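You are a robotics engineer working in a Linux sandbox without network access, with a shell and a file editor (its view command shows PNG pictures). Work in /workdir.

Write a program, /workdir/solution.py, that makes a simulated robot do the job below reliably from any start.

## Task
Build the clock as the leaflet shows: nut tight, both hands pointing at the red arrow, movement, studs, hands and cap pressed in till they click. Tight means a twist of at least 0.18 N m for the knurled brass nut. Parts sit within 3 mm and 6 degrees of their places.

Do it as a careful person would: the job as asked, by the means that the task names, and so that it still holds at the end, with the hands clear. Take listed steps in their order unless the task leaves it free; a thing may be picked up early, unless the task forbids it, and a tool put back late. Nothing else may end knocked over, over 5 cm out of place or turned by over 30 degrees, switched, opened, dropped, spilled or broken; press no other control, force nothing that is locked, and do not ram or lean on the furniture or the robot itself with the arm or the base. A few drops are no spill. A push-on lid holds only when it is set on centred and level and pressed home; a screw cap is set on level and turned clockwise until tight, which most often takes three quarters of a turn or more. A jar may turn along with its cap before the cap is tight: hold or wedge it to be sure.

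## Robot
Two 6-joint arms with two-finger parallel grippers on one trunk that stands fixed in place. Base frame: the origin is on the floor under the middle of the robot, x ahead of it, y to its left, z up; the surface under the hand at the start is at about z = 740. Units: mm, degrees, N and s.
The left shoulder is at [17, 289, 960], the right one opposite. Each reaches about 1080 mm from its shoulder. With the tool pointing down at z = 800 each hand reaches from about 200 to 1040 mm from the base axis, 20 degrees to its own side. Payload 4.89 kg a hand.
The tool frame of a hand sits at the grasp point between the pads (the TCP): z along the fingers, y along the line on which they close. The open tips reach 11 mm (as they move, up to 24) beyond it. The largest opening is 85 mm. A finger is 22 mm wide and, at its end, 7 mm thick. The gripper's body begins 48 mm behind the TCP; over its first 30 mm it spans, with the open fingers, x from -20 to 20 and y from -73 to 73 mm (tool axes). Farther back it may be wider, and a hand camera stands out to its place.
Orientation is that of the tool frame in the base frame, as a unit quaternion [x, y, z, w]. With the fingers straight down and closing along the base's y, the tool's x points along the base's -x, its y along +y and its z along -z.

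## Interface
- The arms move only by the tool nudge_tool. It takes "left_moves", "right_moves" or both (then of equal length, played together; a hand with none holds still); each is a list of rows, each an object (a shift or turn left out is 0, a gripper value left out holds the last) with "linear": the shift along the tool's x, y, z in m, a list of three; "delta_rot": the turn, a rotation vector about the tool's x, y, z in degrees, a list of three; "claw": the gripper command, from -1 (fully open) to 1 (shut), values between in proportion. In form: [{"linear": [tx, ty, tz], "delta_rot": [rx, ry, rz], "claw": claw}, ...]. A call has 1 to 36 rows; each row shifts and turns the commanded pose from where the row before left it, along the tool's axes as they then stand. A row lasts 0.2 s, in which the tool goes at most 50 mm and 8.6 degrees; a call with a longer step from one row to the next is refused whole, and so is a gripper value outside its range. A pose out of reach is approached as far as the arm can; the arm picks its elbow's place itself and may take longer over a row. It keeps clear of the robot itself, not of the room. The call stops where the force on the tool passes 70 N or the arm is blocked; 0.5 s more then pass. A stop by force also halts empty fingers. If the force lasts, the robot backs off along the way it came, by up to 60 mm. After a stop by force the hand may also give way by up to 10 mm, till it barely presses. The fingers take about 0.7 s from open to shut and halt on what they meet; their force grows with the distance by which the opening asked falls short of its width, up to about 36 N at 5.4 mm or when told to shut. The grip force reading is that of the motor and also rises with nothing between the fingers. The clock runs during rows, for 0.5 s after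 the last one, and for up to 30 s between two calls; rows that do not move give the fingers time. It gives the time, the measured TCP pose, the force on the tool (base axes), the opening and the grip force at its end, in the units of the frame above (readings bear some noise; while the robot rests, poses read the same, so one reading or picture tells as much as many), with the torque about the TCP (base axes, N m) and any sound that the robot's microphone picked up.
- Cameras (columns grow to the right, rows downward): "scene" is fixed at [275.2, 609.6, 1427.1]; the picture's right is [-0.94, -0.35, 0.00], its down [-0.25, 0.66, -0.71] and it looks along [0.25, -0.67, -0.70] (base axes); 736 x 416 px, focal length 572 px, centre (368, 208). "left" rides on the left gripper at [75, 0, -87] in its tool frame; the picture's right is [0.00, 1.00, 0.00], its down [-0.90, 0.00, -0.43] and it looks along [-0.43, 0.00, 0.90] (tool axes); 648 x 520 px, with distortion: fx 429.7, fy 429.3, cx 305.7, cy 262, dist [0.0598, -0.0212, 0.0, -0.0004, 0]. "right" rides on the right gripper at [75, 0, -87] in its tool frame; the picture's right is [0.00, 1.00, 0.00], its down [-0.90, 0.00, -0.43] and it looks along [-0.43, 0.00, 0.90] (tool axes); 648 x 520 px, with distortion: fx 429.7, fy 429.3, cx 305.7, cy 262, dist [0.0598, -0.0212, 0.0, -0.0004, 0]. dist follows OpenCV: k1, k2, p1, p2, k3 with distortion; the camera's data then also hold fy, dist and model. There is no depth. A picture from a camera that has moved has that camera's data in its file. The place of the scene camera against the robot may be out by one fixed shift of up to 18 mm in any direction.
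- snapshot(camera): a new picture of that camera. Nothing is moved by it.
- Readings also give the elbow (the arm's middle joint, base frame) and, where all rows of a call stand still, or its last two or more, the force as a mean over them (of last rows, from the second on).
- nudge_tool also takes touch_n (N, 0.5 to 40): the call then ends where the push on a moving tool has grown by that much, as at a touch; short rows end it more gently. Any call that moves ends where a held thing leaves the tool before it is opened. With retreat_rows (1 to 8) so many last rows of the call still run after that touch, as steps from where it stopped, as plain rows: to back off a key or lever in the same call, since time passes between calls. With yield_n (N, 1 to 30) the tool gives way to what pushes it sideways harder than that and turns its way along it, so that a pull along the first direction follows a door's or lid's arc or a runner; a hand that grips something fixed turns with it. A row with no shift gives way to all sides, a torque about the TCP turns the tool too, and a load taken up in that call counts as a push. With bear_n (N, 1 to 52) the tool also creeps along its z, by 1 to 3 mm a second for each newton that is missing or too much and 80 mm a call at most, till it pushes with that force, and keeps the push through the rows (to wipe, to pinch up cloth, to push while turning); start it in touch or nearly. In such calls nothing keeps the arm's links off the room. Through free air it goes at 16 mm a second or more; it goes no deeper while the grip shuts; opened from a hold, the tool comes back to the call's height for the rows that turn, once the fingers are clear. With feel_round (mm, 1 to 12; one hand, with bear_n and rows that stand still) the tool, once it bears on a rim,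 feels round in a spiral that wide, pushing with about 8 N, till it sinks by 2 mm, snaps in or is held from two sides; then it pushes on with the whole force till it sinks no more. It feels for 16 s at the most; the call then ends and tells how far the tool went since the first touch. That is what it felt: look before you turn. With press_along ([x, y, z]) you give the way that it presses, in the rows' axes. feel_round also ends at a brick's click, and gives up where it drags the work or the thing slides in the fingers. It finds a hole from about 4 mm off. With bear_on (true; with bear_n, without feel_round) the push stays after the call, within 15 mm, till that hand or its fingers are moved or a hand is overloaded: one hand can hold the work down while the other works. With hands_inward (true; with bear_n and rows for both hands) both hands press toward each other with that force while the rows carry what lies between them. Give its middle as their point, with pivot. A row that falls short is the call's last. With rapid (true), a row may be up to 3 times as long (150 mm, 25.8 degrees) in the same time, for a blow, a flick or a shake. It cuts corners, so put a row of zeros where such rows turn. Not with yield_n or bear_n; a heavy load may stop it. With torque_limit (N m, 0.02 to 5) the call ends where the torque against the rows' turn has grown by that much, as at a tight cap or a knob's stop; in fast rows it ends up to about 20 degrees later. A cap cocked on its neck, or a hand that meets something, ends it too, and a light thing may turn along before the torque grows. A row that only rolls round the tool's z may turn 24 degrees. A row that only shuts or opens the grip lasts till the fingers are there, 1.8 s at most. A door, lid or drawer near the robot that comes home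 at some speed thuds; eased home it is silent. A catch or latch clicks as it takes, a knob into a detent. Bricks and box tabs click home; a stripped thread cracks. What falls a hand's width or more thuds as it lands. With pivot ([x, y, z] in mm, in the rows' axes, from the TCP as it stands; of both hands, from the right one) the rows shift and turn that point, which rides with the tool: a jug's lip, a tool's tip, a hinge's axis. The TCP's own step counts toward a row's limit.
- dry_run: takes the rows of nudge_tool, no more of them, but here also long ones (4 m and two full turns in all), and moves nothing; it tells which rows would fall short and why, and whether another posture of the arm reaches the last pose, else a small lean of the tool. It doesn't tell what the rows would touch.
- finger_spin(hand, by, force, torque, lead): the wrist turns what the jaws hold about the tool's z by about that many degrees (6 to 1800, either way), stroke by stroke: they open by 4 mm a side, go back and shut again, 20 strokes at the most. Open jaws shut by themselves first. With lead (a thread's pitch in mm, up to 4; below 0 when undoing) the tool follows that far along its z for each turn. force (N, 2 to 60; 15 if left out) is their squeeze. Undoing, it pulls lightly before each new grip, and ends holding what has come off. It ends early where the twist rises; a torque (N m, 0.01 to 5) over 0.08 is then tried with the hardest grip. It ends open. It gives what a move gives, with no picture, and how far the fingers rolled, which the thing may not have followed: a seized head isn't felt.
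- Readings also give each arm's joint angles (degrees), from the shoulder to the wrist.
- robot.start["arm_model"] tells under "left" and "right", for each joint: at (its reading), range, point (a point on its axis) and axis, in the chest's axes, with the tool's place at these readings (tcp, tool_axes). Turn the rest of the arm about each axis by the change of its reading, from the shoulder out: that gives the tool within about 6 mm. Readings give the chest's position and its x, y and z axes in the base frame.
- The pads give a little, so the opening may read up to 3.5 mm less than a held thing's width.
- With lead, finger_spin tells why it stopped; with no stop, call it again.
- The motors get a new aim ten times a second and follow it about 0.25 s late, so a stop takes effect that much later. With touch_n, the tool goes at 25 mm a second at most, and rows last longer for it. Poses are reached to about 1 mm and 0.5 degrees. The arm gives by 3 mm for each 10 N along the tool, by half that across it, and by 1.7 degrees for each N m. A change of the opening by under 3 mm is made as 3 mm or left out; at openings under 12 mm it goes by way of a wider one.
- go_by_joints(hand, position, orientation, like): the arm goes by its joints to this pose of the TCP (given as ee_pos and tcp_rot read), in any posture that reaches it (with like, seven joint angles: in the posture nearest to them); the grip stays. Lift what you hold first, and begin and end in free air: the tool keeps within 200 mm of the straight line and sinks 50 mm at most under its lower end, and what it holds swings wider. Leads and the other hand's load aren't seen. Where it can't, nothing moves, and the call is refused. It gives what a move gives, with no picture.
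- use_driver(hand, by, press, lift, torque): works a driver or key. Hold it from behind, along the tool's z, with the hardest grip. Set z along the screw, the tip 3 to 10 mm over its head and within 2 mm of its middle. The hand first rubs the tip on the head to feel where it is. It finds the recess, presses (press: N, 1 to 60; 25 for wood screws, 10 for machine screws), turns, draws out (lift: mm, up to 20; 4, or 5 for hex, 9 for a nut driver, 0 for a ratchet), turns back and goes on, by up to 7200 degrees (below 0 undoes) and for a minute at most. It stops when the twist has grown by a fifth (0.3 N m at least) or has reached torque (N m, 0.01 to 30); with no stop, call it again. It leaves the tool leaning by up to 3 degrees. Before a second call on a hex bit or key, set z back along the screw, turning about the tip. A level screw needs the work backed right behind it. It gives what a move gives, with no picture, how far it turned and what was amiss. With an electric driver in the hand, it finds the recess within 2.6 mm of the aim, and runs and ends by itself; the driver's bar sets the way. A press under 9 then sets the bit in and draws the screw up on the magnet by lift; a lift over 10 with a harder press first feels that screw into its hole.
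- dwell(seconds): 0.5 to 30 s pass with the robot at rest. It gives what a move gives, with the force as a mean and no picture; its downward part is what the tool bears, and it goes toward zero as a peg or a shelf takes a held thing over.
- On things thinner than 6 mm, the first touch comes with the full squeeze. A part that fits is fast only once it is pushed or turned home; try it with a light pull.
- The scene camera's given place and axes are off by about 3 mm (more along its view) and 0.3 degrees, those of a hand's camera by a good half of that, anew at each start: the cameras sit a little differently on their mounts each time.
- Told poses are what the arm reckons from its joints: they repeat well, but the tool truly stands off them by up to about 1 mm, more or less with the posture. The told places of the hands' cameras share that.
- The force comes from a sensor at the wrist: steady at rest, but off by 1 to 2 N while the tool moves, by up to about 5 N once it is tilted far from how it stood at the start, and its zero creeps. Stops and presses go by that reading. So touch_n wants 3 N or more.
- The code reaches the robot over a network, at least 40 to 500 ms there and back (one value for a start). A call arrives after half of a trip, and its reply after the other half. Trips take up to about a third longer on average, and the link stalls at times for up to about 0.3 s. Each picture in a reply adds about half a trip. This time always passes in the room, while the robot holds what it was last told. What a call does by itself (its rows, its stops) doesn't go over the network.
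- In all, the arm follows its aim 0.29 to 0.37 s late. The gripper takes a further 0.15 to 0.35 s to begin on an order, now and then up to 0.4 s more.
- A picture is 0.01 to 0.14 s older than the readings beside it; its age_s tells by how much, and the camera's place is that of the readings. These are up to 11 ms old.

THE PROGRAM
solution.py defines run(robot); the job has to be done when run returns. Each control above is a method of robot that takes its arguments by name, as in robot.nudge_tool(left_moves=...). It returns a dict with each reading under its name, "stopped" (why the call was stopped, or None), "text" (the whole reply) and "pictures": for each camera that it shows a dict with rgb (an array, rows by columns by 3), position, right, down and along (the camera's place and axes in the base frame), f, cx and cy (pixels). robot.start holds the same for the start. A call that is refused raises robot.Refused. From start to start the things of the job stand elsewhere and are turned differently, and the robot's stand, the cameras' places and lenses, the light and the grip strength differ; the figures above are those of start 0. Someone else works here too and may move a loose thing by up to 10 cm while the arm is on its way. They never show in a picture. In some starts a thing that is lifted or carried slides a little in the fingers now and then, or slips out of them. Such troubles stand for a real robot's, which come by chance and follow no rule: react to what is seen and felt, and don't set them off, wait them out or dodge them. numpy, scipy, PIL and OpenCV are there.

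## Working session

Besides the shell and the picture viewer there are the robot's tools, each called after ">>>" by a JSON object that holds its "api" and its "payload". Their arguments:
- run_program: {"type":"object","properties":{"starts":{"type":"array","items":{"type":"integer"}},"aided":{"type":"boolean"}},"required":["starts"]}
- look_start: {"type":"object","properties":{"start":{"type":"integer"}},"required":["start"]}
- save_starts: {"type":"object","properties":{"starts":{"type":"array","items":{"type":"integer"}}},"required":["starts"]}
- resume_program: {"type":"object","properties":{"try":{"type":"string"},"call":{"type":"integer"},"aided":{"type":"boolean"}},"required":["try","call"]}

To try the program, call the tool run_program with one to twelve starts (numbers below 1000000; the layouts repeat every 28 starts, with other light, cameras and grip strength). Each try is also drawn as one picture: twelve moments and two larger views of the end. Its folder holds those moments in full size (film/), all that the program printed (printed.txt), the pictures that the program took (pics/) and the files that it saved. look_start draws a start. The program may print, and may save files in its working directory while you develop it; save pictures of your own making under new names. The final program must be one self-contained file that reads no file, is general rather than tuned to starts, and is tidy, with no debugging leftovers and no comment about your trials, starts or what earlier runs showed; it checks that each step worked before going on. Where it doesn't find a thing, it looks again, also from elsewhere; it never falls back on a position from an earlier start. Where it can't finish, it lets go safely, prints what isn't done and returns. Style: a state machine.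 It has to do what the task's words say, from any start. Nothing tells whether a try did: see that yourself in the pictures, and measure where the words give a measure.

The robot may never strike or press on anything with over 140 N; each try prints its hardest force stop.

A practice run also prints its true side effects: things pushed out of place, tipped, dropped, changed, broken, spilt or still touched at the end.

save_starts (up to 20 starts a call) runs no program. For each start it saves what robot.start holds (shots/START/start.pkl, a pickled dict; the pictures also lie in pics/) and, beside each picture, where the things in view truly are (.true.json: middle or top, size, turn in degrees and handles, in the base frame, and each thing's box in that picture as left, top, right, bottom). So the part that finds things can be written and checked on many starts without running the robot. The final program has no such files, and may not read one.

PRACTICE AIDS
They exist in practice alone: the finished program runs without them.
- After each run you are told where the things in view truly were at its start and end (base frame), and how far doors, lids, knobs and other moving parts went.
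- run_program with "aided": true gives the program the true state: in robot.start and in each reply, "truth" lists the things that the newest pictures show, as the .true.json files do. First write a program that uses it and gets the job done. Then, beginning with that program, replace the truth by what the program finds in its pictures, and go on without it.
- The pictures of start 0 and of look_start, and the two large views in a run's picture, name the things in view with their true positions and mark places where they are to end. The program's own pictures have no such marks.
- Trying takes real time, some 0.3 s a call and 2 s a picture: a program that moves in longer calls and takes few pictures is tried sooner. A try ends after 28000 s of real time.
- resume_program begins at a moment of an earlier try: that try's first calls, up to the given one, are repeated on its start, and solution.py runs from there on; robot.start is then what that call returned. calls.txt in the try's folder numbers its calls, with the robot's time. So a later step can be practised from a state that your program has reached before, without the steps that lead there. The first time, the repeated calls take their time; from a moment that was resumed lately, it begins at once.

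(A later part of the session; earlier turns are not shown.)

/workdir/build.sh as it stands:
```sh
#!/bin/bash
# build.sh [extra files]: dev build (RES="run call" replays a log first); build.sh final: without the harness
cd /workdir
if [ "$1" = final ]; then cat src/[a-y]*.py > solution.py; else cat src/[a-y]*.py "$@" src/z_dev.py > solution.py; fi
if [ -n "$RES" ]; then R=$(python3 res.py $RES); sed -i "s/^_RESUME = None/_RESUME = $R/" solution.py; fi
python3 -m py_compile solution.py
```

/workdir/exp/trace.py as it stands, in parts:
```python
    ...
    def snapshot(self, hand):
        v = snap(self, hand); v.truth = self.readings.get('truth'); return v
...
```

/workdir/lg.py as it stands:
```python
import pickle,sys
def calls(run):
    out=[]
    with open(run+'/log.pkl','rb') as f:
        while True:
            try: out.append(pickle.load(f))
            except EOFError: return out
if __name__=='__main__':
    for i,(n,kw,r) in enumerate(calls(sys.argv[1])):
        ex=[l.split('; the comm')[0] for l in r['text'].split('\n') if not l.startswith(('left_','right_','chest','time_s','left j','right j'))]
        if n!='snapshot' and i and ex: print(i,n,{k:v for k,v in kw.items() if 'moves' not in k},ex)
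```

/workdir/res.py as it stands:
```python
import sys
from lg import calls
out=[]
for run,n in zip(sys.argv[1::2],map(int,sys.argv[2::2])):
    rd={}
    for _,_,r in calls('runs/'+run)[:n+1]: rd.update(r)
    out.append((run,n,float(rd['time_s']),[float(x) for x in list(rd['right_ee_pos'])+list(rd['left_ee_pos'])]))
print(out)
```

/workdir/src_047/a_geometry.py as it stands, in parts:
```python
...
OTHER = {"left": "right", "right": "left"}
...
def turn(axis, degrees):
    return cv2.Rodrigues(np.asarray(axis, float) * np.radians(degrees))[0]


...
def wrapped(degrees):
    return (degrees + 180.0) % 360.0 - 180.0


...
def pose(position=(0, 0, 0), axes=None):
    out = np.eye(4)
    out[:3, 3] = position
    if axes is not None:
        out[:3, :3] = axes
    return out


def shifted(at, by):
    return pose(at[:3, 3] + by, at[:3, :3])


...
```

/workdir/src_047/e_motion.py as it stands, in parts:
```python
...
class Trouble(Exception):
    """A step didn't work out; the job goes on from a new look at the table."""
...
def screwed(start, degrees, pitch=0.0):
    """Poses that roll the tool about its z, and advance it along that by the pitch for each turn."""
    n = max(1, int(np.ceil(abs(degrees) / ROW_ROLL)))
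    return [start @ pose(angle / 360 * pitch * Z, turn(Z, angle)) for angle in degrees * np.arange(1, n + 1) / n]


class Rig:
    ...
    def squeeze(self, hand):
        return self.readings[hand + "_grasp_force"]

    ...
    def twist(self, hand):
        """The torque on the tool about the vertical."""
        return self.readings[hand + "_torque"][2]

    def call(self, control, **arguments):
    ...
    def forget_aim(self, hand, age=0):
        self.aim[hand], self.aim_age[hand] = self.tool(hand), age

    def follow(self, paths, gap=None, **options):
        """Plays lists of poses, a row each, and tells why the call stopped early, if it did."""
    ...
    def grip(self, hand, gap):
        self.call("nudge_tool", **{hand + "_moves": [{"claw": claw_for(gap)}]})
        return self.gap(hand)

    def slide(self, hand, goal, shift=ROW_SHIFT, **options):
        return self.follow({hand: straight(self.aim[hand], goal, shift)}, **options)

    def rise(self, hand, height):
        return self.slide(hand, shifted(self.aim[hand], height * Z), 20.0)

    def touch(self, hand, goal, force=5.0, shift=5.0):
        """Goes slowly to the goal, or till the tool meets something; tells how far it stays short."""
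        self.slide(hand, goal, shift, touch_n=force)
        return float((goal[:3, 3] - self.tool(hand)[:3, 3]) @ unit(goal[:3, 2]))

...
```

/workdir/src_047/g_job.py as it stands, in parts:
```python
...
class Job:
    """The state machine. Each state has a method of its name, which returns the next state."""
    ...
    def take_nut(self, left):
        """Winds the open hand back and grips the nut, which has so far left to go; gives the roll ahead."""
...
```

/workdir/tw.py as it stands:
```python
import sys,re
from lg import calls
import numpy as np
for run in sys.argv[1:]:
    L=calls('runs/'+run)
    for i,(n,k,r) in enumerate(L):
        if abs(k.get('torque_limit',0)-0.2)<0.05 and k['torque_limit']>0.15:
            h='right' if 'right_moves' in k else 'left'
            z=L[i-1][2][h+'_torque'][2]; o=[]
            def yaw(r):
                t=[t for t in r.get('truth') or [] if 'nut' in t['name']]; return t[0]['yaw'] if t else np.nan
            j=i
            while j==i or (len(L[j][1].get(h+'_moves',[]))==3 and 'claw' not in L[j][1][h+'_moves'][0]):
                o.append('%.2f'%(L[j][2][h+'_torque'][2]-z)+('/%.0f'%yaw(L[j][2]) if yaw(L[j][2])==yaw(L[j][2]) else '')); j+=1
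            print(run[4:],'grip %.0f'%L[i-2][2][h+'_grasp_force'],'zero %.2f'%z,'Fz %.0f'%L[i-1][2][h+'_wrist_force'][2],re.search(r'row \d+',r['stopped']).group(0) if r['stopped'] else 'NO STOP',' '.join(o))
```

>>> {"api": "run_program", "payload": {"starts": [143,148,153,158,155,166], "aided": true}}

```text
start 143: the program ran to its end; ended at 471 s after 216 calls; force stops 0; side effects: none; picture: runs/048_start143/film.png
truly, at the start (base frame, mm): marbled clock dial middle [768.0, 24.0, 748.0], turned -85.0 degrees; yellow centre cover middle [908.0, 386.0, 745.0], turned -36.0 degrees; steel washer middle [830.0, -276.0, 758.0], turned -91.0 degrees; small orange stud middle [614.0, 303.0, 748.0], turned -171.0 degrees; large teal stud middle [691.0, 230.0, 760.0], turned -90.0 degrees; small orange stud middle [657.0, 177.0, 748.0], turned 89.0 degrees; small orange stud middle [733.0, 272.0, 760.0], turned -90.0 degrees; small orange stud middle [768.0, 258.0, 748.0], turned 34.0 degrees; large teal stud middle [733.0, 188.0, 760.0], turned -90.0 degrees; small orange stud middle [624.0, -78.0, 748.0], turned -146.0 degrees; small orange stud middle [601.0, -154.0, 748.0], turned 79.0 degrees; large teal stud middle [586.0, -208.0, 750.0], turned -99.0 degrees; large teal stud middle [725.0, -116.0, 760.0], turned -87.0 degrees; small orange stud middle [727.0, -158.0, 760.0], turned -87.0 degrees; small orange stud middle [734.0, -249.0, 750.0], turned -178.0 degrees; clock movement middle [857.0, 204.0, 758.0], turned -30.0 degrees
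truly, at the end (base frame, mm): marbled clock dial middle [768.0, 23.0, 748.0], turned -85.0 degrees; yellow centre cover middle [767.0, 23.0, 762.0], turned -153.0 degrees; small orange stud middle [614.0, 303.0, 748.0], turned -171.0 degrees; large teal stud middle [691.0, 230.0, 760.0], turned -90.0 degrees; small orange stud middle [733.0, 272.0, 760.0], turned -90.0 degrees; small orange stud middle [768.0, 258.0, 748.0], turned 34.0 degrees; large teal stud middle [733.0, 188.0, 760.0], turned -90.0 degrees; small orange stud middle [624.0, -78.0, 748.0], turned -146.0 degrees; small orange stud middle [601.0, -154.0, 748.0], turned 79.0 degrees; large teal stud middle [586.0, -208.0, 750.0], turned -99.0 degrees; knurled brass nut middle [768.0, 23.0, 774.0], turned 9.0 degrees; long white wall middle [674.0, 475.0, 774.0], turned -90.0 degrees; notched blue wall middle [722.0, 475.0, 774.0], turned -90.0 degrees; mould base plate middle [719.0, 660.0, 752.0], turned -90.0 degrees; wall holder middle [746.0, 475.0, 750.0], turned -90.0 degrees
real time 547 s, cpu 63 s

start 148: the program ran to its end; ended at 424 s after 217 calls; force stops 0; side effects: none; picture: runs/048_start148/film.png
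truly, at the start (base frame, mm): marbled clock dial middle [670.0, 23.0, 748.0], turned -175.0 degrees; yellow centre cover middle [842.0, 22.0, 745.0], turned -39.0 degrees; steel washer middle [875.0, -220.0, 758.0], turned -87.0 degrees; small orange stud middle [607.0, 302.0, 748.0], turned 174.0 degrees; large teal stud middle [633.0, 226.0, 760.0], turned -91.0 degrees; small orange stud middle [632.0, 184.0, 760.0], turned -91.0 degrees; small orange stud middle [755.0, 322.0, 748.0], turned 84.0 degrees; small orange stud middle [789.0, 239.0, 748.0], turned -162.0 degrees; large teal stud middle [800.0, 194.0, 750.0], turned -110.0 degrees; small orange stud middle [617.0, -122.0, 748.0], turned -165.0 degrees; small orange stud middle [612.0, -165.0, 748.0], turned -72.0 degrees; large teal stud middle [689.0, -203.0, 760.0], turned -92.0 degrees; large teal stud middle [774.0, -116.0, 750.0], turned -91.0 degrees; small orange stud middle [733.0, -163.0, 760.0], turned -92.0 degrees; small orange stud middle [770.0, -251.0, 750.0], turned 47.0 degrees; clock movement middle [849.0, 112.0, 758.0], turned 115.0 degrees
truly, at the end (base frame, mm): marbled clock dial middle [670.0, 23.0, 748.0], turned 144.0 degrees; yellow centre cover middle [669.0, 23.0, 762.0], turned -77.0 degrees; small orange stud middle [607.0, 302.0, 748.0], turned 174.0 degrees; large teal stud middle [633.0, 226.0, 760.0], turned -91.0 degrees; small orange stud middle [632.0, 184.0, 760.0], turned -91.0 degrees; small orange stud middle [755.0, 322.0, 748.0], turned 84.0 degrees; small orange stud middle [789.0, 239.0, 748.0], turned -162.0 degrees; large teal stud middle [800.0, 194.0, 750.0], turned -110.0 degrees; small orange stud middle [617.0, -122.0, 748.0], turned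 -165.0 degrees; small orange stud middle [612.0, -165.0, 748.0], turned -72.0 degrees; large teal stud middle [689.0, -203.0, 760.0], turned -92.0 degrees; large teal stud middle [774.0, -116.0, 750.0], turned -91.0 degrees; small orange stud middle [733.0, -163.0, 760.0], turned -92.0 degrees; small orange stud middle [770.0, -251.0, 750.0], turned 47.0 degrees; clock movement middle [670.0, 23.0, 773.0], turned 144.0 degrees; knurled brass nut middle [670.0, 23.0, 774.0], turned 83.0 degrees
real time 513 s, cpu 62 s

start 153: the program ran to its end; ended at 608 s after 277 calls; force stops 0; side effects: none; picture: runs/048_start153/film.png
truly, at the start (base frame, mm): marbled clock dial middle [804.0, -40.0, 748.0], turned 179.0 degrees; yellow centre cover middle [802.0, 235.0, 745.0], turned 134.0 degrees; steel washer middle [785.0, -330.0, 758.0], turned -104.0 degrees; small orange stud middle [639.0, 280.0, 748.0], turned 161.0 degrees; large teal stud middle [517.0, 108.0, 750.0], turned 161.0 degrees; small orange stud middle [588.0, 141.0, 748.0], turned 97.0 degrees; small orange stud middle [668.0, 259.0, 748.0], turned 120.0 degrees; small orange stud middle [722.0, 168.0, 748.0], turned -59.0 degrees; large teal stud middle [683.0, 138.0, 760.0], turned -90.0 degrees; small orange stud middle [572.0, -188.0, 750.0], turned 175.0 degrees; small orange stud middle [625.0, -263.0, 760.0], turned -88.0 degrees; large teal stud middle [535.0, -151.0, 750.0], turned 168.0 degrees; large teal stud middle [661.0, -77.0, 750.0], turned 70.0 degrees; small orange stud middle [667.0, -262.0, 760.0], turned -88.0 degrees; small orange stud middle [668.0, -304.0, 760.0], turned -88.0 degrees; clock movement middle [654.0, 24.0, 758.0], turned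 -46.0 degrees
truly, at the end (base frame, mm): marbled clock dial middle [803.0, -40.0, 748.0], turned 178.0 degrees; yellow centre cover middle [802.0, -40.0, 762.0], turned 106.0 degrees; small orange stud middle [639.0, 280.0, 748.0], turned 161.0 degrees; large teal stud middle [517.0, 108.0, 750.0], turned 161.0 degrees; small orange stud middle [588.0, 141.0, 748.0], turned 97.0 degrees; small orange stud middle [668.0, 259.0, 748.0], turned 120.0 degrees; small orange stud middle [722.0, 168.0, 748.0], turned -59.0 degrees; large teal stud middle [683.0, 138.0, 760.0], turned -90.0 degrees; small orange stud middle [572.0, -188.0, 750.0], turned 175.0 degrees; small orange stud middle [625.0, -263.0, 760.0], turned -88.0 degrees; large teal stud middle [535.0, -151.0, 750.0], turned 168.0 degrees; large teal stud middle [661.0, -77.0, 750.0], turned 70.0 degrees; small orange stud middle [667.0, -262.0, 760.0], turned -88.0 degrees; small orange stud middle [668.0, -304.0, 760.0], turned -88.0 degrees; knurled brass nut middle [803.0, -40.0, 774.0], turned 33.0 degrees; short hour hand middle [800.0, -229.0, 759.0], turned -104.0 degrees
real time 696 s, cpu 121 s

start 158: the program ran to its end; ended at 393 s after 214 calls; force stops 0; side effects: none; picture: runs/048_start158/film.png
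truly, at the start (base frame, mm): marbled clock dial middle [605.0, 48.0, 748.0], turned -90.0 degrees; yellow centre cover middle [833.0, 308.0, 745.0], turned 143.0 degrees; steel washer middle [765.0, -232.0, 758.0], turned -77.0 degrees; small orange stud middle [562.0, 350.0, 748.0], turned -110.0 degrees; large teal stud middle [464.0, 250.0, 750.0], turned 80.0 degrees; small orange stud middle [524.0, 201.0, 748.0], turned 138.0 degrees; small orange stud middle [681.0, 331.0, 748.0], turned 42.0 degrees; small orange stud middle [687.0, 226.0, 748.0], turned -31.0 degrees; large teal stud middle [633.0, 188.0, 760.0], turned -90.0 degrees; small orange stud middle [547.0, -75.0, 750.0], turned 76.0 degrees; small orange stud middle [529.0, -177.0, 750.0], turned -56.0 degrees; large teal stud middle [608.0, -263.0, 760.0], turned -82.0 degrees; large teal stud middle [661.0, -93.0, 750.0], turned -88.0 degrees; small orange stud middle [644.0, -215.0, 760.0], turned -82.0 degrees; small orange stud middle [650.0, -257.0, 760.0], turned -82.0 degrees; clock movement middle [764.0, 101.0, 758.0], turned -176.0 degrees
truly, at the end (base frame, mm): marbled clock dial middle [605.0, 48.0, 748.0], turned -96.0 degrees; yellow centre cover middle [605.0, 48.0, 762.0], turned 106.0 degrees; small orange stud middle [562.0, 350.0, 748.0], turned -110.0 degrees; large teal stud middle [464.0, 250.0, 750.0], turned 80.0 degrees; small orange stud middle [524.0, 201.0, 748.0], turned 138.0 degrees; small orange stud middle [681.0, 331.0, 748.0], turned 42.0 degrees; small orange stud middle [687.0, 226.0, 748.0], turned -31.0 degrees; large teal stud middle [633.0, 188.0, 760.0], turned -90.0 degrees; small orange stud middle [547.0, -75.0, 750.0], turned 76.0 degrees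; small orange stud middle [529.0, -177.0, 750.0], turned -56.0 degrees; large teal stud middle [661.0, -93.0, 750.0], turned -88.0 degrees; small orange stud middle [644.0, -215.0, 760.0], turned -82.0 degrees; clock movement middle [605.0, 48.0, 773.0], turned -96.0 degrees; knurled brass nut middle [605.0, 48.0, 774.0], turned -86.0 degrees; short hour hand middle [732.0, -135.0, 759.0], turned -77.0 degrees; long minute hand middle [753.0, -176.0, 759.0], turned -77.0 degrees
real time 476 s, cpu 61 s

start 155: the program ran to its end; ended at 454 s after 247 calls; force stops 0; side effects: none; picture: runs/048_start155/film.png
truly, at the start (base frame, mm): marbled clock dial middle [577.0, 47.0, 748.0], turned 0.0 degrees; yellow centre cover middle [799.0, 314.0, 745.0], turned -6.0 degrees; steel washer middle [810.0, -223.0, 758.0], turned -85.0 degrees; small orange stud middle [587.0, 320.0, 747.0], turned 143.0 degrees; large teal stud middle [590.0, 236.0, 760.0], turned -79.0 degrees; small orange stud middle [598.0, 195.0, 760.0], turned -79.0 degrees; small orange stud middle [606.0, 351.0, 748.0], turned 14.0 degrees; small orange stud middle [631.0, 244.0, 760.0], turned -79.0 degrees; large teal stud middle [639.0, 203.0, 760.0], turned -79.0 degrees; small orange stud middle [561.0, -87.0, 748.0], turned -52.0 degrees; small orange stud middle [591.0, -170.0, 760.0], turned -90.0 degrees; large teal stud middle [478.0, -205.0, 750.0], turned 105.0 degrees; large teal stud middle [633.0, -128.0, 760.0], turned -90.0 degrees; small orange stud middle [633.0, -170.0, 760.0], turned -90.0 degrees; small orange stud middle [642.0, -251.0, 748.0], turned 71.0 degrees; clock movement middle [799.0, 171.0, 758.0], turned -22.0 degrees
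truly, at the end (base frame, mm): marbled clock dial middle [578.0, 48.0, 748.0], turned -1.0 degrees; yellow centre cover middle [579.0, 48.0, 762.0], turned -25.0 degrees; small orange stud middle [587.0, 320.0, 747.0], turned 143.0 degrees; large teal stud middle [590.0, 236.0, 760.0], turned -79.0 degrees; small orange stud middle [606.0, 351.0, 748.0], turned 14.0 degrees; small orange stud middle [631.0, 244.0, 760.0], turned -79.0 degrees; small orange stud middle [561.0, -87.0, 748.0], turned -52.0 degrees; small orange stud middle [591.0, -170.0, 760.0], turned -90.0 degrees; large teal stud middle [478.0, -205.0, 750.0], turned 105.0 degrees; large teal stud middle [633.0, -128.0, 760.0], turned -90.0 degrees; small orange stud middle [633.0, -170.0, 760.0], turned -90.0 degrees; red end cap middle [541.0, -266.0, 746.0], turned 53.0 degrees; long white wall middle [574.0, 475.0, 774.0], turned -90.0 degrees; notched blue wall middle [622.0, 475.0, 774.0], turned -90.0 degrees; mould base plate middle [619.0, 660.0, 752.0], turned -90.0 degrees; long white wall middle [670.0, 475.0, 774.0], turned -90.0 degrees
real time 549 s, cpu 93 s

start 166: the program ran to its end; ended at 446 s after 239 calls; force stops 0; side effects: none; picture: runs/048_start166/film.png
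truly, at the start (base frame, mm): marbled clock dial middle [616.0, -55.0, 748.0], turned 3.0 degrees; yellow centre cover middle [681.0, 229.0, 745.0], turned -142.0 degrees; steel washer middle [784.0, -280.0, 758.0], turned -92.0 degrees; small orange stud middle [616.0, 261.0, 748.0], turned 35.0 degrees; large teal stud middle [520.0, 140.0, 760.0], turned -73.0 degrees; small orange stud middle [532.0, 100.0, 760.0], turned -73.0 degrees; small orange stud middle [643.0, 201.0, 748.0], turned 170.0 degrees; small orange stud middle [684.0, 136.0, 748.0], turned 75.0 degrees; large teal stud middle [735.0, 113.0, 750.0], turned 88.0 degrees; small orange stud middle [532.0, -199.0, 748.0], turned -120.0 degrees; small orange stud middle [520.0, -246.0, 748.0], turned 65.0 degrees; large teal stud middle [583.0, -314.0, 760.0], turned -92.0 degrees; large teal stud middle [628.0, -231.0, 760.0], turned -92.0 degrees; small orange stud middle [661.0, -311.0, 748.0], turned -159.0 degrees; small orange stud middle [625.0, -315.0, 760.0], turned -92.0 degrees; clock movement middle [764.0, -48.0, 758.0], turned -110.0 degrees
truly, at the end (base frame, mm): marbled clock dial middle [614.0, -48.0, 748.0], turned 3.0 degrees; yellow centre cover middle [615.0, -48.0, 762.0], turned -159.0 degrees; small orange stud middle [616.0, 261.0, 748.0], turned 35.0 degrees; large teal stud middle [520.0, 140.0, 760.0], turned -73.0 degrees; small orange stud middle [532.0, 100.0, 760.0], turned -73.0 degrees; small orange stud middle [643.0, 201.0, 748.0], turned 170.0 degrees; small orange stud middle [684.0, 136.0, 748.0], turned 75.0 degrees; large teal stud middle [735.0, 113.0, 750.0], turned 88.0 degrees; small orange stud middle [532.0, -199.0, 748.0], turned -120.0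 degrees; small orange stud middle [520.0, -246.0, 748.0], turned 65.0 degrees; large teal stud middle [583.0, -314.0, 760.0], turned -92.0 degrees; large teal stud middle [628.0, -231.0, 760.0], turned -92.0 degrees; small orange stud middle [661.0, -311.0, 748.0], turned -159.0 degrees; small orange stud middle [625.0, -315.0, 760.0], turned -92.0 degrees; clock movement middle [614.0, -48.0, 773.0], turned 2.0 degrees; knurled brass nut middle [614.0, -48.0, 774.0], turned 128.0 degrees
real time 545 s, cpu 94 s
```

```bash
cd /workdir && for r in runs/048*; do echo == $r; grep -E "\] (out|in|zero) " $r/notes.txt | cut -c1-330 | sed 's/\[.*\]$//'; done; python3 tw.py $(ls runs | grep ^048) | cut -c1-200
```

```text
== runs/048_start143

[180] out -0.0:-0.16 -1.0:-0.12 -1.0:-0.14 -4.0:-0.15 -10.0:-0.07 -16.0:-0.06 -22.0:-0.04 -28.0:-0.03 -34.0:-0.02 -40.0:-0.03 -46.0:-0.02 -52.0:-0.03 -58.0:-0.01 -64.0:-0.03 Fz 0 z 796.4
[182] out -87.0:-0.01 -110.0:-0.01 Fz 3 z 796.6
[185] zero 0.01
[213] in -35.0:0.05 -32.0:0.04 -30.0:0.04 -27.0:0.05 -24.0:0.04 -21.0:0.04 -18.0:0.06 -15.0:0.06 -13.0:0.10 -11.0:0.09 -9.0:0.10 -8.0:0.13 -6.0:0.17 -5.0:0.15 -4.0:0.15 -3.0:0.13 -3.0:0.13 -3.0:0.12 -2.0:0.14 -2.0:0.17 -1.0:0.20 -1.0:0.19 Fz 2 z 796.4
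== runs/048_start148

[180] out -1.0:-0.14 -1.0:-0.13 -1.0:-0.24 -2.0:-0.16 -8.0:-0.13 -14.0:-0.05 -20.0:-0.04 -26.0:-0.04 -32.0:-0.03 -38.0:-0.03 -44.0:-0.04 -50.0:-0.02 -57.0:-0.04 -62.0:-0.03 Fz 0 z 796.2
[182] out -85.0:-0.01 -109.0:-0.02 Fz 2 z 796.4
[185] zero 0.01
[214] in -38.0:0.00 -36.0:0.03 -36.0:0.00 -33.0:0.03 -33.0:-0.01 -31.0:0.03 -28.0:0.03 -26.0:0.00 -23.0:0.04 -20.0:0.05 -18.0:0.06 -15.0:0.07 -13.0:0.09 -11.0:0.08 -10.0:0.10 -10.0:0.08 -9.0:0.07 -9.0:0.09 -9.0:0.10 -8.0:0.08 -8.0:0.10 -8.0:0.09 Fz -0 z 796.3
== runs/048_start153

[247] out nan:-0.12 nan:-0.17 nan:-0.14 nan:-0.11 nan:-0.12 nan:-0.15 nan:-0.15 nan:-0.12 nan:-0.16 nan:-0.07 nan:-0.05 nan:-0.03 nan:-0.03 nan:-0.01 Fz 0 z 796.6
[249] out nan:-0.02 nan:-0.02 Fz 2 z 796.7
[252] zero 0.0
[274] in nan:0.04 nan:0.04 nan:0.03 nan:0.02 nan:0.04 nan:0.03 nan:0.04 nan:0.03 nan:0.03 nan:0.03 nan:0.03 nan:0.03 nan:0.03 nan:0.03 nan:0.03 nan:0.04 nan:0.04 nan:0.04 nan:0.05 nan:0.05 nan:0.07 nan:0.09 Fz 0 z 796.2
== runs/048_start155

[212] out -1.0:-0.15 -1.0:-0.13 -1.0:-0.14 -2.0:-0.16 -2.0:-0.19 -3.0:-0.18 -7.0:-0.15 -12.0:-0.11 -18.0:-0.08 -25.0:-0.06 -31.0:-0.03 -37.0:-0.04 -43.0:-0.04 -49.0:-0.02 Fz 0 z 796.8
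[214] out -72.0:-0.03 -95.0:-0.03 Fz 0 z 797.0
[217] zero -0.02
[244] in -32.0:0.04 -29.0:0.03 -26.0:0.02 -23.0:0.06 -21.0:0.05 -18.0:0.07 -15.0:0.08 -12.0:0.11 -11.0:0.15 -10.0:0.12 -8.0:0.14 -7.0:0.15 -6.0:0.16 -5.0:0.24 -5.0:0.17 -5.0:0.17 -4.0:0.17 -4.0:0.18 -3.0:0.19 -3.0:0.19 -3.0:0.15 -2.0:0.15 Fz -0 z 796.9
== runs/048_start158

[180] out -0.0:-0.14 -0.0:-0.15 -1.0:-0.13 -1.0:-0.08 -2.0:-0.17 -2.0:-0.13 -2.0:-0.13 -3.0:-0.14 -7.0:-0.10 -13.0:-0.08 -19.0:-0.04 -26.0:0.02 -32.0:-0.04 -38.0:-0.02 Fz 0 z 797.0
[182] out -60.0:-0.02 -84.0:-0.02 Fz 3 z 797.1
[185] zero 0.02
[211] in -33.0:0.02 -29.0:0.03 -27.0:0.03 -23.0:0.04 -21.0:0.03 -18.0:0.07 -15.0:0.06 -12.0:0.06 -11.0:0.08 -10.0:0.10 -9.0:0.08 -8.0:0.11 -6.0:0.12 -5.0:0.15 -4.0:0.14 -3.0:0.12 -4.0:0.13 -4.0:0.13 -3.0:0.14 -3.0:0.17 -3.0:0.17 -2.0:0.13 Fz 0 z 797.4
== runs/048_start166

[207] out -6.0:-0.17 -12.0:-0.13 -18.0:-0.07 -24.0:-0.06 -30.0:-0.06 -36.0:-0.04 -42.0:-0.04 -48.0:-0.03 -54.0:-0.03 -58.0:-0.04 -58.0:-0.02 -58.0:-0.04 -58.0:-0.02 -58.0:-0.01 Fz 1 z 795.9
[209] out -58.0:-0.05 -58.0:-0.03 Fz 0 z 795.7
[212] zero -0.02
[236] in -32.0:0.05 -29.0:0.05 -26.0:0.06 -23.0:0.08 -21.0:0.09 -18.0:0.10 -14.0:0.11 -11.0:0.15 -10.0:0.22 -8.0:0.19 -6.0:0.22 -5.0:0.24 -3.0:0.19 -3.0:0.21 -2.0:0.23 -2.0:0.19 -2.0:0.26 -1.0:0.31 -1.0:0.29 -0.0:0.32 1.0:0.25 1.0:0.21 Fz -0 z 795.7
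start143 grip 29 zero 0.03 Fz 4 row 3 -0.19/14 0.15/12 0.17/11 0.12/11 0.10/11 0.10/10 0.13/10 0.14/10 0.11/9 0.10/9 0.16/9
start148 grip 29 zero 0.04 Fz 4 row 3 -0.11/121 0.17/121 0.14/120 0.11/120 0.08/120 0.11/119 0.12/119 0.12/119 0.11/118 0.11/118 0.13/118
start153 grip 23 zero 0.00 Fz 6 row 10 -0.16/27 0.15/25 0.21/23 0.18/22 0.15/22 0.12/21 0.13/21 0.15/21 0.17/20 0.15/20 0.17/20
start155 grip 26 zero 0.02 Fz 4 row 6 -0.12/177 0.13/174 0.15/173 0.16/172 0.11/172 0.12/172 0.18/171 0.13/171 0.10/170 0.10/170 0.12/170
start158 grip 25 zero 0.02 Fz 4 row 11 -0.14 0.11 0.15 0.19 0.15 0.12 0.11 0.18 0.15 0.22 0.14
start166 grip 43 zero 0.01 Fz 4 row 4 -0.19 0.17 0.22 0.19 0.19 0.22 0.27 0.25 0.22 0.16 0.18
```

```bash
cd /workdir && cat > exp/nutz.py <<'EOF'


_twist = Job.twist_nut
def _nutz(self):
    hand, rig = self.hand, self.rig
    rig.snapshot(hand); rig.call('snapshot', camera='scene'); rig.snapshot(OTHER[hand])
    def yaw():
        t = {x['name'].split()[-1]: x['yaw'] for x in rig.readings['truth']}
        return t.get('nut', np.nan), t.get('dial', np.nan)
    y0 = yaw()
    def say(name):
        y = yaw()
        print('NUT', name, 'rel %.0f dial %.0f' % (-wrapped(y[0] - y[1] - y0[0] + y0[1]), wrapped(y[1] - y0[1])), 'Fz %.0f tq %.2f grip %.0f' % (rig.readings[hand + '_wrist_force'][2], rig.twist(hand), rig.squeeze(hand)), rig.readings['stopped'] or '')
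    def regrip(down=2.5):
        ahead = self.take_nut(0.0); rig.slide(hand, rig.aim[hand] @ pose(down * Z)); return ahead
    _twist(self); say('standard')
    a = regrip(); rig.follow({hand: screwed(rig.aim[hand], min(a, 300))}); say('long sweep')
    try:
        regrip(); r = rig.call('finger_spin', hand=hand, by=120, force=60, torque=0.4); rig.forget_aim(hand); say('finger_spin'); print('NUT', [l[:200] for l in r['text'].splitlines() if not l.startswith(('left_', 'right_', 'chest', 'time'))])
    except Trouble as t: print('NUT', t)
    try:
        regrip(); s = rig.aim[hand]; rig.follow({hand: [s @ pose(axes=turn(Z, 60 * k)) for k in range(1, 5)]}, rapid=True); say('rapid60')
    except Trouble as t:
        print('NUT', str(t)[:150]); rig.forget_aim(hand)
        regrip(); s = rig.aim[hand]; rig.follow({hand: [s @ pose(axes=turn(Z, 25 * k)) for k in range(1, 9)]}, rapid=True); say('rapid25')
    regrip(); s = rig.aim[hand]; rig.follow({hand: [s @ pose(k * 0.02 * Z, turn(Z, 1.5 * k)) for k in range(1, 73)]}); say('very slow')
    # tips on top
    self.take_nut(0.0); rig.grip(hand, 38); rig.rise(hand, 14); rig.grip(hand, 16)
    rig.touch(hand, shifted(rig.aim[hand], -16 * Z), 4.0); say('on top')
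    for force in (30, 50):
        s = rig.aim[hand]
        rig.follow({hand: [s] * 8 + [s @ pose(axes=turn(Z, 6 * k)) for k in range(1, 16)]}, bear_n=force); say('press %d' % force)
    self.tries[self.step] = 99; rig.rise(hand, 60); raise Trouble('measured')


Job.twist_nut = _nutz
EOF
./build.sh exp/trace.py exp/nutz.py
```

```text
(no output)
```

>>> {"api": "run_program", "payload": {"starts": [143,148,158,155], "aided": true}}

```text
start 143: the program ran to its end; ended at 548 s after 226 calls; force stops 0; side effects: none; picture: runs/049_start143/film.png
truly, at the start (base frame, mm): marbled clock dial middle [768.0, 24.0, 748.0], turned -85.0 degrees; yellow centre cover middle [908.0, 386.0, 745.0], turned -36.0 degrees; steel washer middle [830.0, -276.0, 758.0], turned -91.0 degrees; small orange stud middle [614.0, 303.0, 748.0], turned -171.0 degrees; large teal stud middle [691.0, 230.0, 760.0], turned -90.0 degrees; small orange stud middle [657.0, 177.0, 748.0], turned 89.0 degrees; small orange stud middle [733.0, 272.0, 760.0], turned -90.0 degrees; small orange stud middle [768.0, 258.0, 748.0], turned 34.0 degrees; large teal stud middle [733.0, 188.0, 760.0], turned -90.0 degrees; small orange stud middle [624.0, -78.0, 748.0], turned -146.0 degrees; small orange stud middle [601.0, -154.0, 748.0], turned 79.0 degrees; large teal stud middle [586.0, -208.0, 750.0], turned -99.0 degrees; large teal stud middle [725.0, -116.0, 760.0], turned -87.0 degrees; small orange stud middle [727.0, -158.0, 760.0], turned -87.0 degrees; small orange stud middle [734.0, -249.0, 750.0], turned -178.0 degrees; clock movement middle [857.0, 204.0, 758.0], turned -30.0 degrees
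truly, at the end (base frame, mm): marbled clock dial middle [768.0, 24.0, 748.0], turned -86.0 degrees; yellow centre cover middle [767.0, 24.0, 762.0], turned -154.0 degrees; small orange stud middle [614.0, 303.0, 748.0], turned -171.0 degrees; large teal stud middle [691.0, 230.0, 760.0], turned -90.0 degrees; small orange stud middle [733.0, 272.0, 760.0], turned -90.0 degrees; small orange stud middle [768.0, 258.0, 748.0], turned 34.0 degrees; small orange stud middle [624.0, -78.0, 748.0], turned -146.0 degrees; small orange stud middle [601.0, -154.0, 748.0], turned 79.0 degrees; large teal stud middle [586.0, -208.0, 750.0], turned -99.0 degrees; clock movement middle [768.0, 24.0, 773.0], turned -86.0 degrees; knurled brass nut middle [768.0, 24.0, 774.0], turned 2.0 degrees; long white wall middle [674.0, 475.0, 774.0], turned -90.0 degrees; notched blue wall middle [722.0, 475.0, 774.0], turned -90.0 degrees; mould base plate middle [719.0, 660.0, 752.0], turned -90.0 degrees; wall holder middle [746.0, 475.0, 750.0], turned -90.0 degrees
real time 624 s, cpu 153 s

start 148: the program ran to its end; ended at 435 s after 200 calls; force stops 0; side effects: none; picture: runs/049_start148/film.png
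truly, at the start (base frame, mm): marbled clock dial middle [670.0, 23.0, 748.0], turned -175.0 degrees; yellow centre cover middle [842.0, 22.0, 745.0], turned -39.0 degrees; steel washer middle [875.0, -220.0, 758.0], turned -87.0 degrees; small orange stud middle [607.0, 302.0, 748.0], turned 174.0 degrees; large teal stud middle [633.0, 226.0, 760.0], turned -91.0 degrees; small orange stud middle [632.0, 184.0, 760.0], turned -91.0 degrees; small orange stud middle [755.0, 322.0, 748.0], turned 84.0 degrees; small orange stud middle [789.0, 239.0, 748.0], turned -162.0 degrees; large teal stud middle [800.0, 194.0, 750.0], turned -110.0 degrees; small orange stud middle [617.0, -122.0, 748.0], turned -165.0 degrees; small orange stud middle [612.0, -165.0, 748.0], turned -72.0 degrees; large teal stud middle [689.0, -203.0, 760.0], turned -92.0 degrees; large teal stud middle [774.0, -116.0, 750.0], turned -91.0 degrees; small orange stud middle [733.0, -163.0, 760.0], turned -92.0 degrees; small orange stud middle [770.0, -251.0, 750.0], turned 47.0 degrees; clock movement middle [849.0, 112.0, 758.0], turned 115.0 degrees
truly, at the end (base frame, mm): marbled clock dial middle [669.0, 23.0, 748.0], turned -176.0 degrees; yellow centre cover middle [670.0, 23.0, 762.0], turned -37.0 degrees; small orange stud middle [607.0, 302.0, 748.0], turned 174.0 degrees; large teal stud middle [633.0, 226.0, 760.0], turned -91.0 degrees; small orange stud middle [632.0, 184.0, 760.0], turned -91.0 degrees; small orange stud middle [755.0, 322.0, 748.0], turned 84.0 degrees; small orange stud middle [789.0, 239.0, 748.0], turned -162.0 degrees; large teal stud middle [800.0, 194.0, 750.0], turned -110.0 degrees; small orange stud middle [617.0, -122.0, 748.0], turned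 -165.0 degrees; small orange stud middle [612.0, -165.0, 748.0], turned -72.0 degrees; large teal stud middle [689.0, -203.0, 760.0], turned -92.0 degrees; large teal stud middle [774.0, -116.0, 750.0], turned -91.0 degrees; small orange stud middle [733.0, -163.0, 760.0], turned -92.0 degrees; small orange stud middle [770.0, -251.0, 750.0], turned 47.0 degrees; clock movement middle [669.0, 23.0, 773.0], turned -176.0 degrees; knurled brass nut middle [669.0, 23.0, 774.0], turned 111.0 degrees
real time 478 s, cpu 75 s

start 158: the program ran to its end; ended at 413 s after 201 calls; force stops 0; side effects: none; picture: runs/049_start158/film.png
truly, at the start (base frame, mm): marbled clock dial middle [605.0, 48.0, 748.0], turned -90.0 degrees; yellow centre cover middle [833.0, 308.0, 745.0], turned 143.0 degrees; steel washer middle [765.0, -232.0, 758.0], turned -77.0 degrees; small orange stud middle [562.0, 350.0, 748.0], turned -110.0 degrees; large teal stud middle [464.0, 250.0, 750.0], turned 80.0 degrees; small orange stud middle [524.0, 201.0, 748.0], turned 138.0 degrees; small orange stud middle [681.0, 331.0, 748.0], turned 42.0 degrees; small orange stud middle [687.0, 226.0, 748.0], turned -31.0 degrees; large teal stud middle [633.0, 188.0, 760.0], turned -90.0 degrees; small orange stud middle [547.0, -75.0, 750.0], turned 76.0 degrees; small orange stud middle [529.0, -177.0, 750.0], turned -56.0 degrees; large teal stud middle [608.0, -263.0, 760.0], turned -82.0 degrees; large teal stud middle [661.0, -93.0, 750.0], turned -88.0 degrees; small orange stud middle [644.0, -215.0, 760.0], turned -82.0 degrees; small orange stud middle [650.0, -257.0, 760.0], turned -82.0 degrees; clock movement middle [764.0, 101.0, 758.0], turned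 -176.0 degrees
truly, at the end (base frame, mm): marbled clock dial middle [604.0, 48.0, 748.0], turned -92.0 degrees; yellow centre cover middle [604.0, 48.0, 762.0], turned 108.0 degrees; small orange stud middle [562.0, 350.0, 748.0], turned -110.0 degrees; large teal stud middle [464.0, 250.0, 750.0], turned 80.0 degrees; small orange stud middle [524.0, 201.0, 748.0], turned 138.0 degrees; small orange stud middle [681.0, 331.0, 748.0], turned 42.0 degrees; small orange stud middle [687.0, 226.0, 748.0], turned -31.0 degrees; large teal stud middle [633.0, 188.0, 760.0], turned -90.0 degrees; small orange stud middle [547.0, -75.0, 750.0], turned 76.0 degrees; small orange stud middle [529.0, -177.0, 750.0], turned -56.0 degrees; large teal stud middle [608.0, -263.0, 760.0], turned -82.0 degrees; large teal stud middle [661.0, -93.0, 750.0], turned -88.0 degrees; small orange stud middle [644.0, -215.0, 760.0], turned -82.0 degrees; small orange stud middle [650.0, -257.0, 760.0], turned -82.0 degrees; clock movement middle [604.0, 48.0, 773.0], turned -92.0 degrees; knurled brass nut middle [604.0, 48.0, 774.0], turned -92.0 degrees
real time 450 s, cpu 71 s

start 155: the program ran to its end; ended at 403 s after 200 calls; force stops 0; side effects: none; picture: runs/049_start155/film.png
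truly, at the start (base frame, mm): marbled clock dial middle [577.0, 47.0, 748.0], turned 0.0 degrees; yellow centre cover middle [799.0, 314.0, 745.0], turned -6.0 degrees; steel washer middle [810.0, -223.0, 758.0], turned -85.0 degrees; small orange stud middle [587.0, 320.0, 747.0], turned 143.0 degrees; large teal stud middle [590.0, 236.0, 760.0], turned -79.0 degrees; small orange stud middle [598.0, 195.0, 760.0], turned -79.0 degrees; small orange stud middle [606.0, 351.0, 748.0], turned 14.0 degrees; small orange stud middle [631.0, 244.0, 760.0], turned -79.0 degrees; large teal stud middle [639.0, 203.0, 760.0], turned -79.0 degrees; small orange stud middle [561.0, -87.0, 748.0], turned -52.0 degrees; small orange stud middle [591.0, -170.0, 760.0], turned -90.0 degrees; large teal stud middle [478.0, -205.0, 750.0], turned 105.0 degrees; large teal stud middle [633.0, -128.0, 760.0], turned -90.0 degrees; small orange stud middle [633.0, -170.0, 760.0], turned -90.0 degrees; small orange stud middle [642.0, -251.0, 748.0], turned 71.0 degrees; clock movement middle [799.0, 171.0, 758.0], turned -22.0 degrees
truly, at the end (base frame, mm): marbled clock dial middle [578.0, 49.0, 748.0], turned -3.0 degrees; yellow centre cover middle [577.0, 49.0, 762.0], turned -41.0 degrees; small orange stud middle [587.0, 320.0, 747.0], turned 143.0 degrees; large teal stud middle [590.0, 236.0, 760.0], turned -79.0 degrees; small orange stud middle [606.0, 351.0, 748.0], turned 14.0 degrees; small orange stud middle [631.0, 244.0, 760.0], turned -79.0 degrees; large teal stud middle [639.0, 203.0, 760.0], turned -79.0 degrees; small orange stud middle [561.0, -87.0, 748.0], turned -52.0 degrees; small orange stud middle [591.0, -170.0, 760.0], turned -90.0 degrees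; large teal stud middle [478.0, -205.0, 750.0], turned 105.0 degrees; large teal stud middle [633.0, -128.0, 760.0], turned -90.0 degrees; small orange stud middle [633.0, -170.0, 760.0], turned -90.0 degrees; small orange stud middle [642.0, -251.0, 748.0], turned 71.0 degrees; red end cap middle [541.0, -266.0, 746.0], turned 53.0 degrees; long white wall middle [574.0, 475.0, 774.0], turned -90.0 degrees; notched blue wall middle [622.0, 475.0, 774.0], turned -90.0 degrees
real time 444 s, cpu 73 s
```

```bash
cd /workdir && for r in runs/049*; do echo == $r; grep -E "NUT|Error|refused" $r/notes.txt | cut -c1-420; done
```

```text
== runs/049_start143
[189] NUT standard rel 21 dial 0 Fz 0 tq 0.13 grip 28 
[194] NUT long sweep rel 21 dial 0 Fz 0 tq 0.27 grip 29 
[199] NUT finger_spin rel 23 dial 0 Fz 0 tq 0.02 grip 0 
[199] NUT ['fingers rolled: 120.0', 'strokes: 2']
[203] NUT nudge_tool was refused: row 1 steps farther than a row can; nothing moved
[208] NUT rapid25 rel 23 dial -1 Fz 1 tq 0.22 grip 29 
[214] NUT very slow rel 25 dial -1 Fz 0 tq 0.23 grip 29 
[221] NUT on top rel 25 dial -1 Fz 2 tq 0.03 grip 0 stopped in row 4 (right hand): the force on the tool changed by as much as was asked; the commanded pose now lies on the row's line, as far along as the tool got
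[222] NUT press 30 rel 26 dial -1 Fz 33 tq 0.11 grip 3 
[223] NUT press 50 rel 26 dial -1 Fz 5 tq 0.03 grip 1 stopped in row 1 (right hand): the held thing left the tool; the commanded pose is now the measured one
== runs/049_start148
[163] NUT standard rel 3 dial -1 Fz 0 tq 0.22 grip 29 
[168] NUT long sweep rel 4 dial -1 Fz -0 tq 0.24 grip 29 
[173] NUT finger_spin rel 5 dial -1 Fz -0 tq 0.01 grip 0 
[173] NUT ['fingers rolled: 120.0', 'strokes: 2']
[177] NUT nudge_tool was refused: row 1 steps farther than a row can; nothing moved
[182] NUT rapid25 rel 6 dial -1 Fz -0 tq 0.09 grip 29 
[188] NUT very slow rel 9 dial -1 Fz -0 tq 0.22 grip 29 
[195] NUT on top rel 9 dial -1 Fz 1 tq 0.02 grip 0 stopped in row 4 (right hand): the force on the tool changed by as much as was asked; the commanded pose now lies on the row's line, as far along as the tool got
[196] NUT press 30 rel 9 dial -1 Fz 31 tq 0.29 grip 2 
[197] NUT press 50 rel 9 dial -1 Fz 6 tq 0.00 grip 5 stopped in row 10 (right hand): the held thing left the tool; the commanded pose is now the measured one
== runs/049_start155
[162] NUT standard rel 20 dial -1 Fz -1 tq 0.20 grip 26 
[167] NUT long sweep rel 23 dial -2 Fz -0 tq 0.28 grip 25 
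[172] NUT finger_spin rel 24 dial -2 Fz -0 tq -0.02 grip 0 
[172] NUT ['fingers rolled: 120.0', 'strokes: 2']
[176] NUT nudge_tool was refused: row 1 steps farther than a row can; nothing moved
[181] NUT rapid25 rel 24 dial -3 Fz -0 tq 0.11 grip 26 
[187] NUT very slow rel 27 dial -3 Fz -0 tq 0.22 grip 26 
[194] NUT on top rel 27 dial -3 Fz 1 tq 0.01 grip 0 stopped in row 4 (right hand): the force on the tool changed by as much as was asked; the commanded pose now lies on the row's line, as far along as the tool got
[195] NUT press 30 rel 27 dial -3 Fz 30 tq 0.31 grip 2 
[196] NUT press 50 rel 28 dial -3 Fz 51 tq 0.19 grip 4 
== runs/049_start158
[163] NUT standard rel 17 dial -1 Fz 0 tq 0.17 grip 24 
[168] NUT long sweep rel 18 dial -2 Fz 0 tq 0.20 grip 24 
[173] NUT finger_spin rel 20 dial -2 Fz -0 tq 0.02 grip 0 
[173] NUT ['fingers rolled: 120.0', 'strokes: 2']
[177] NUT nudge_tool was refused: row 1 steps farther than a row can; nothing moved
[182] NUT rapid25 rel 20 dial -2 Fz 0 tq 0.14 grip 25 
[188] NUT very slow rel 23 dial -2 Fz 0 tq 0.19 grip 24 
[195] NUT on top rel 23 dial -2 Fz 0 tq 0.01 grip 0 stopped in row 4 (right hand): the force on the tool changed by as much as was asked; the commanded pose now lies on the row's line, as far along as the tool got
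[196] NUT press 30 rel 23 dial -2 Fz 32 tq 0.06 grip 2 
[197] NUT press 50 rel 24 dial -2 Fz 50 tq 0.25 grip 3 
```

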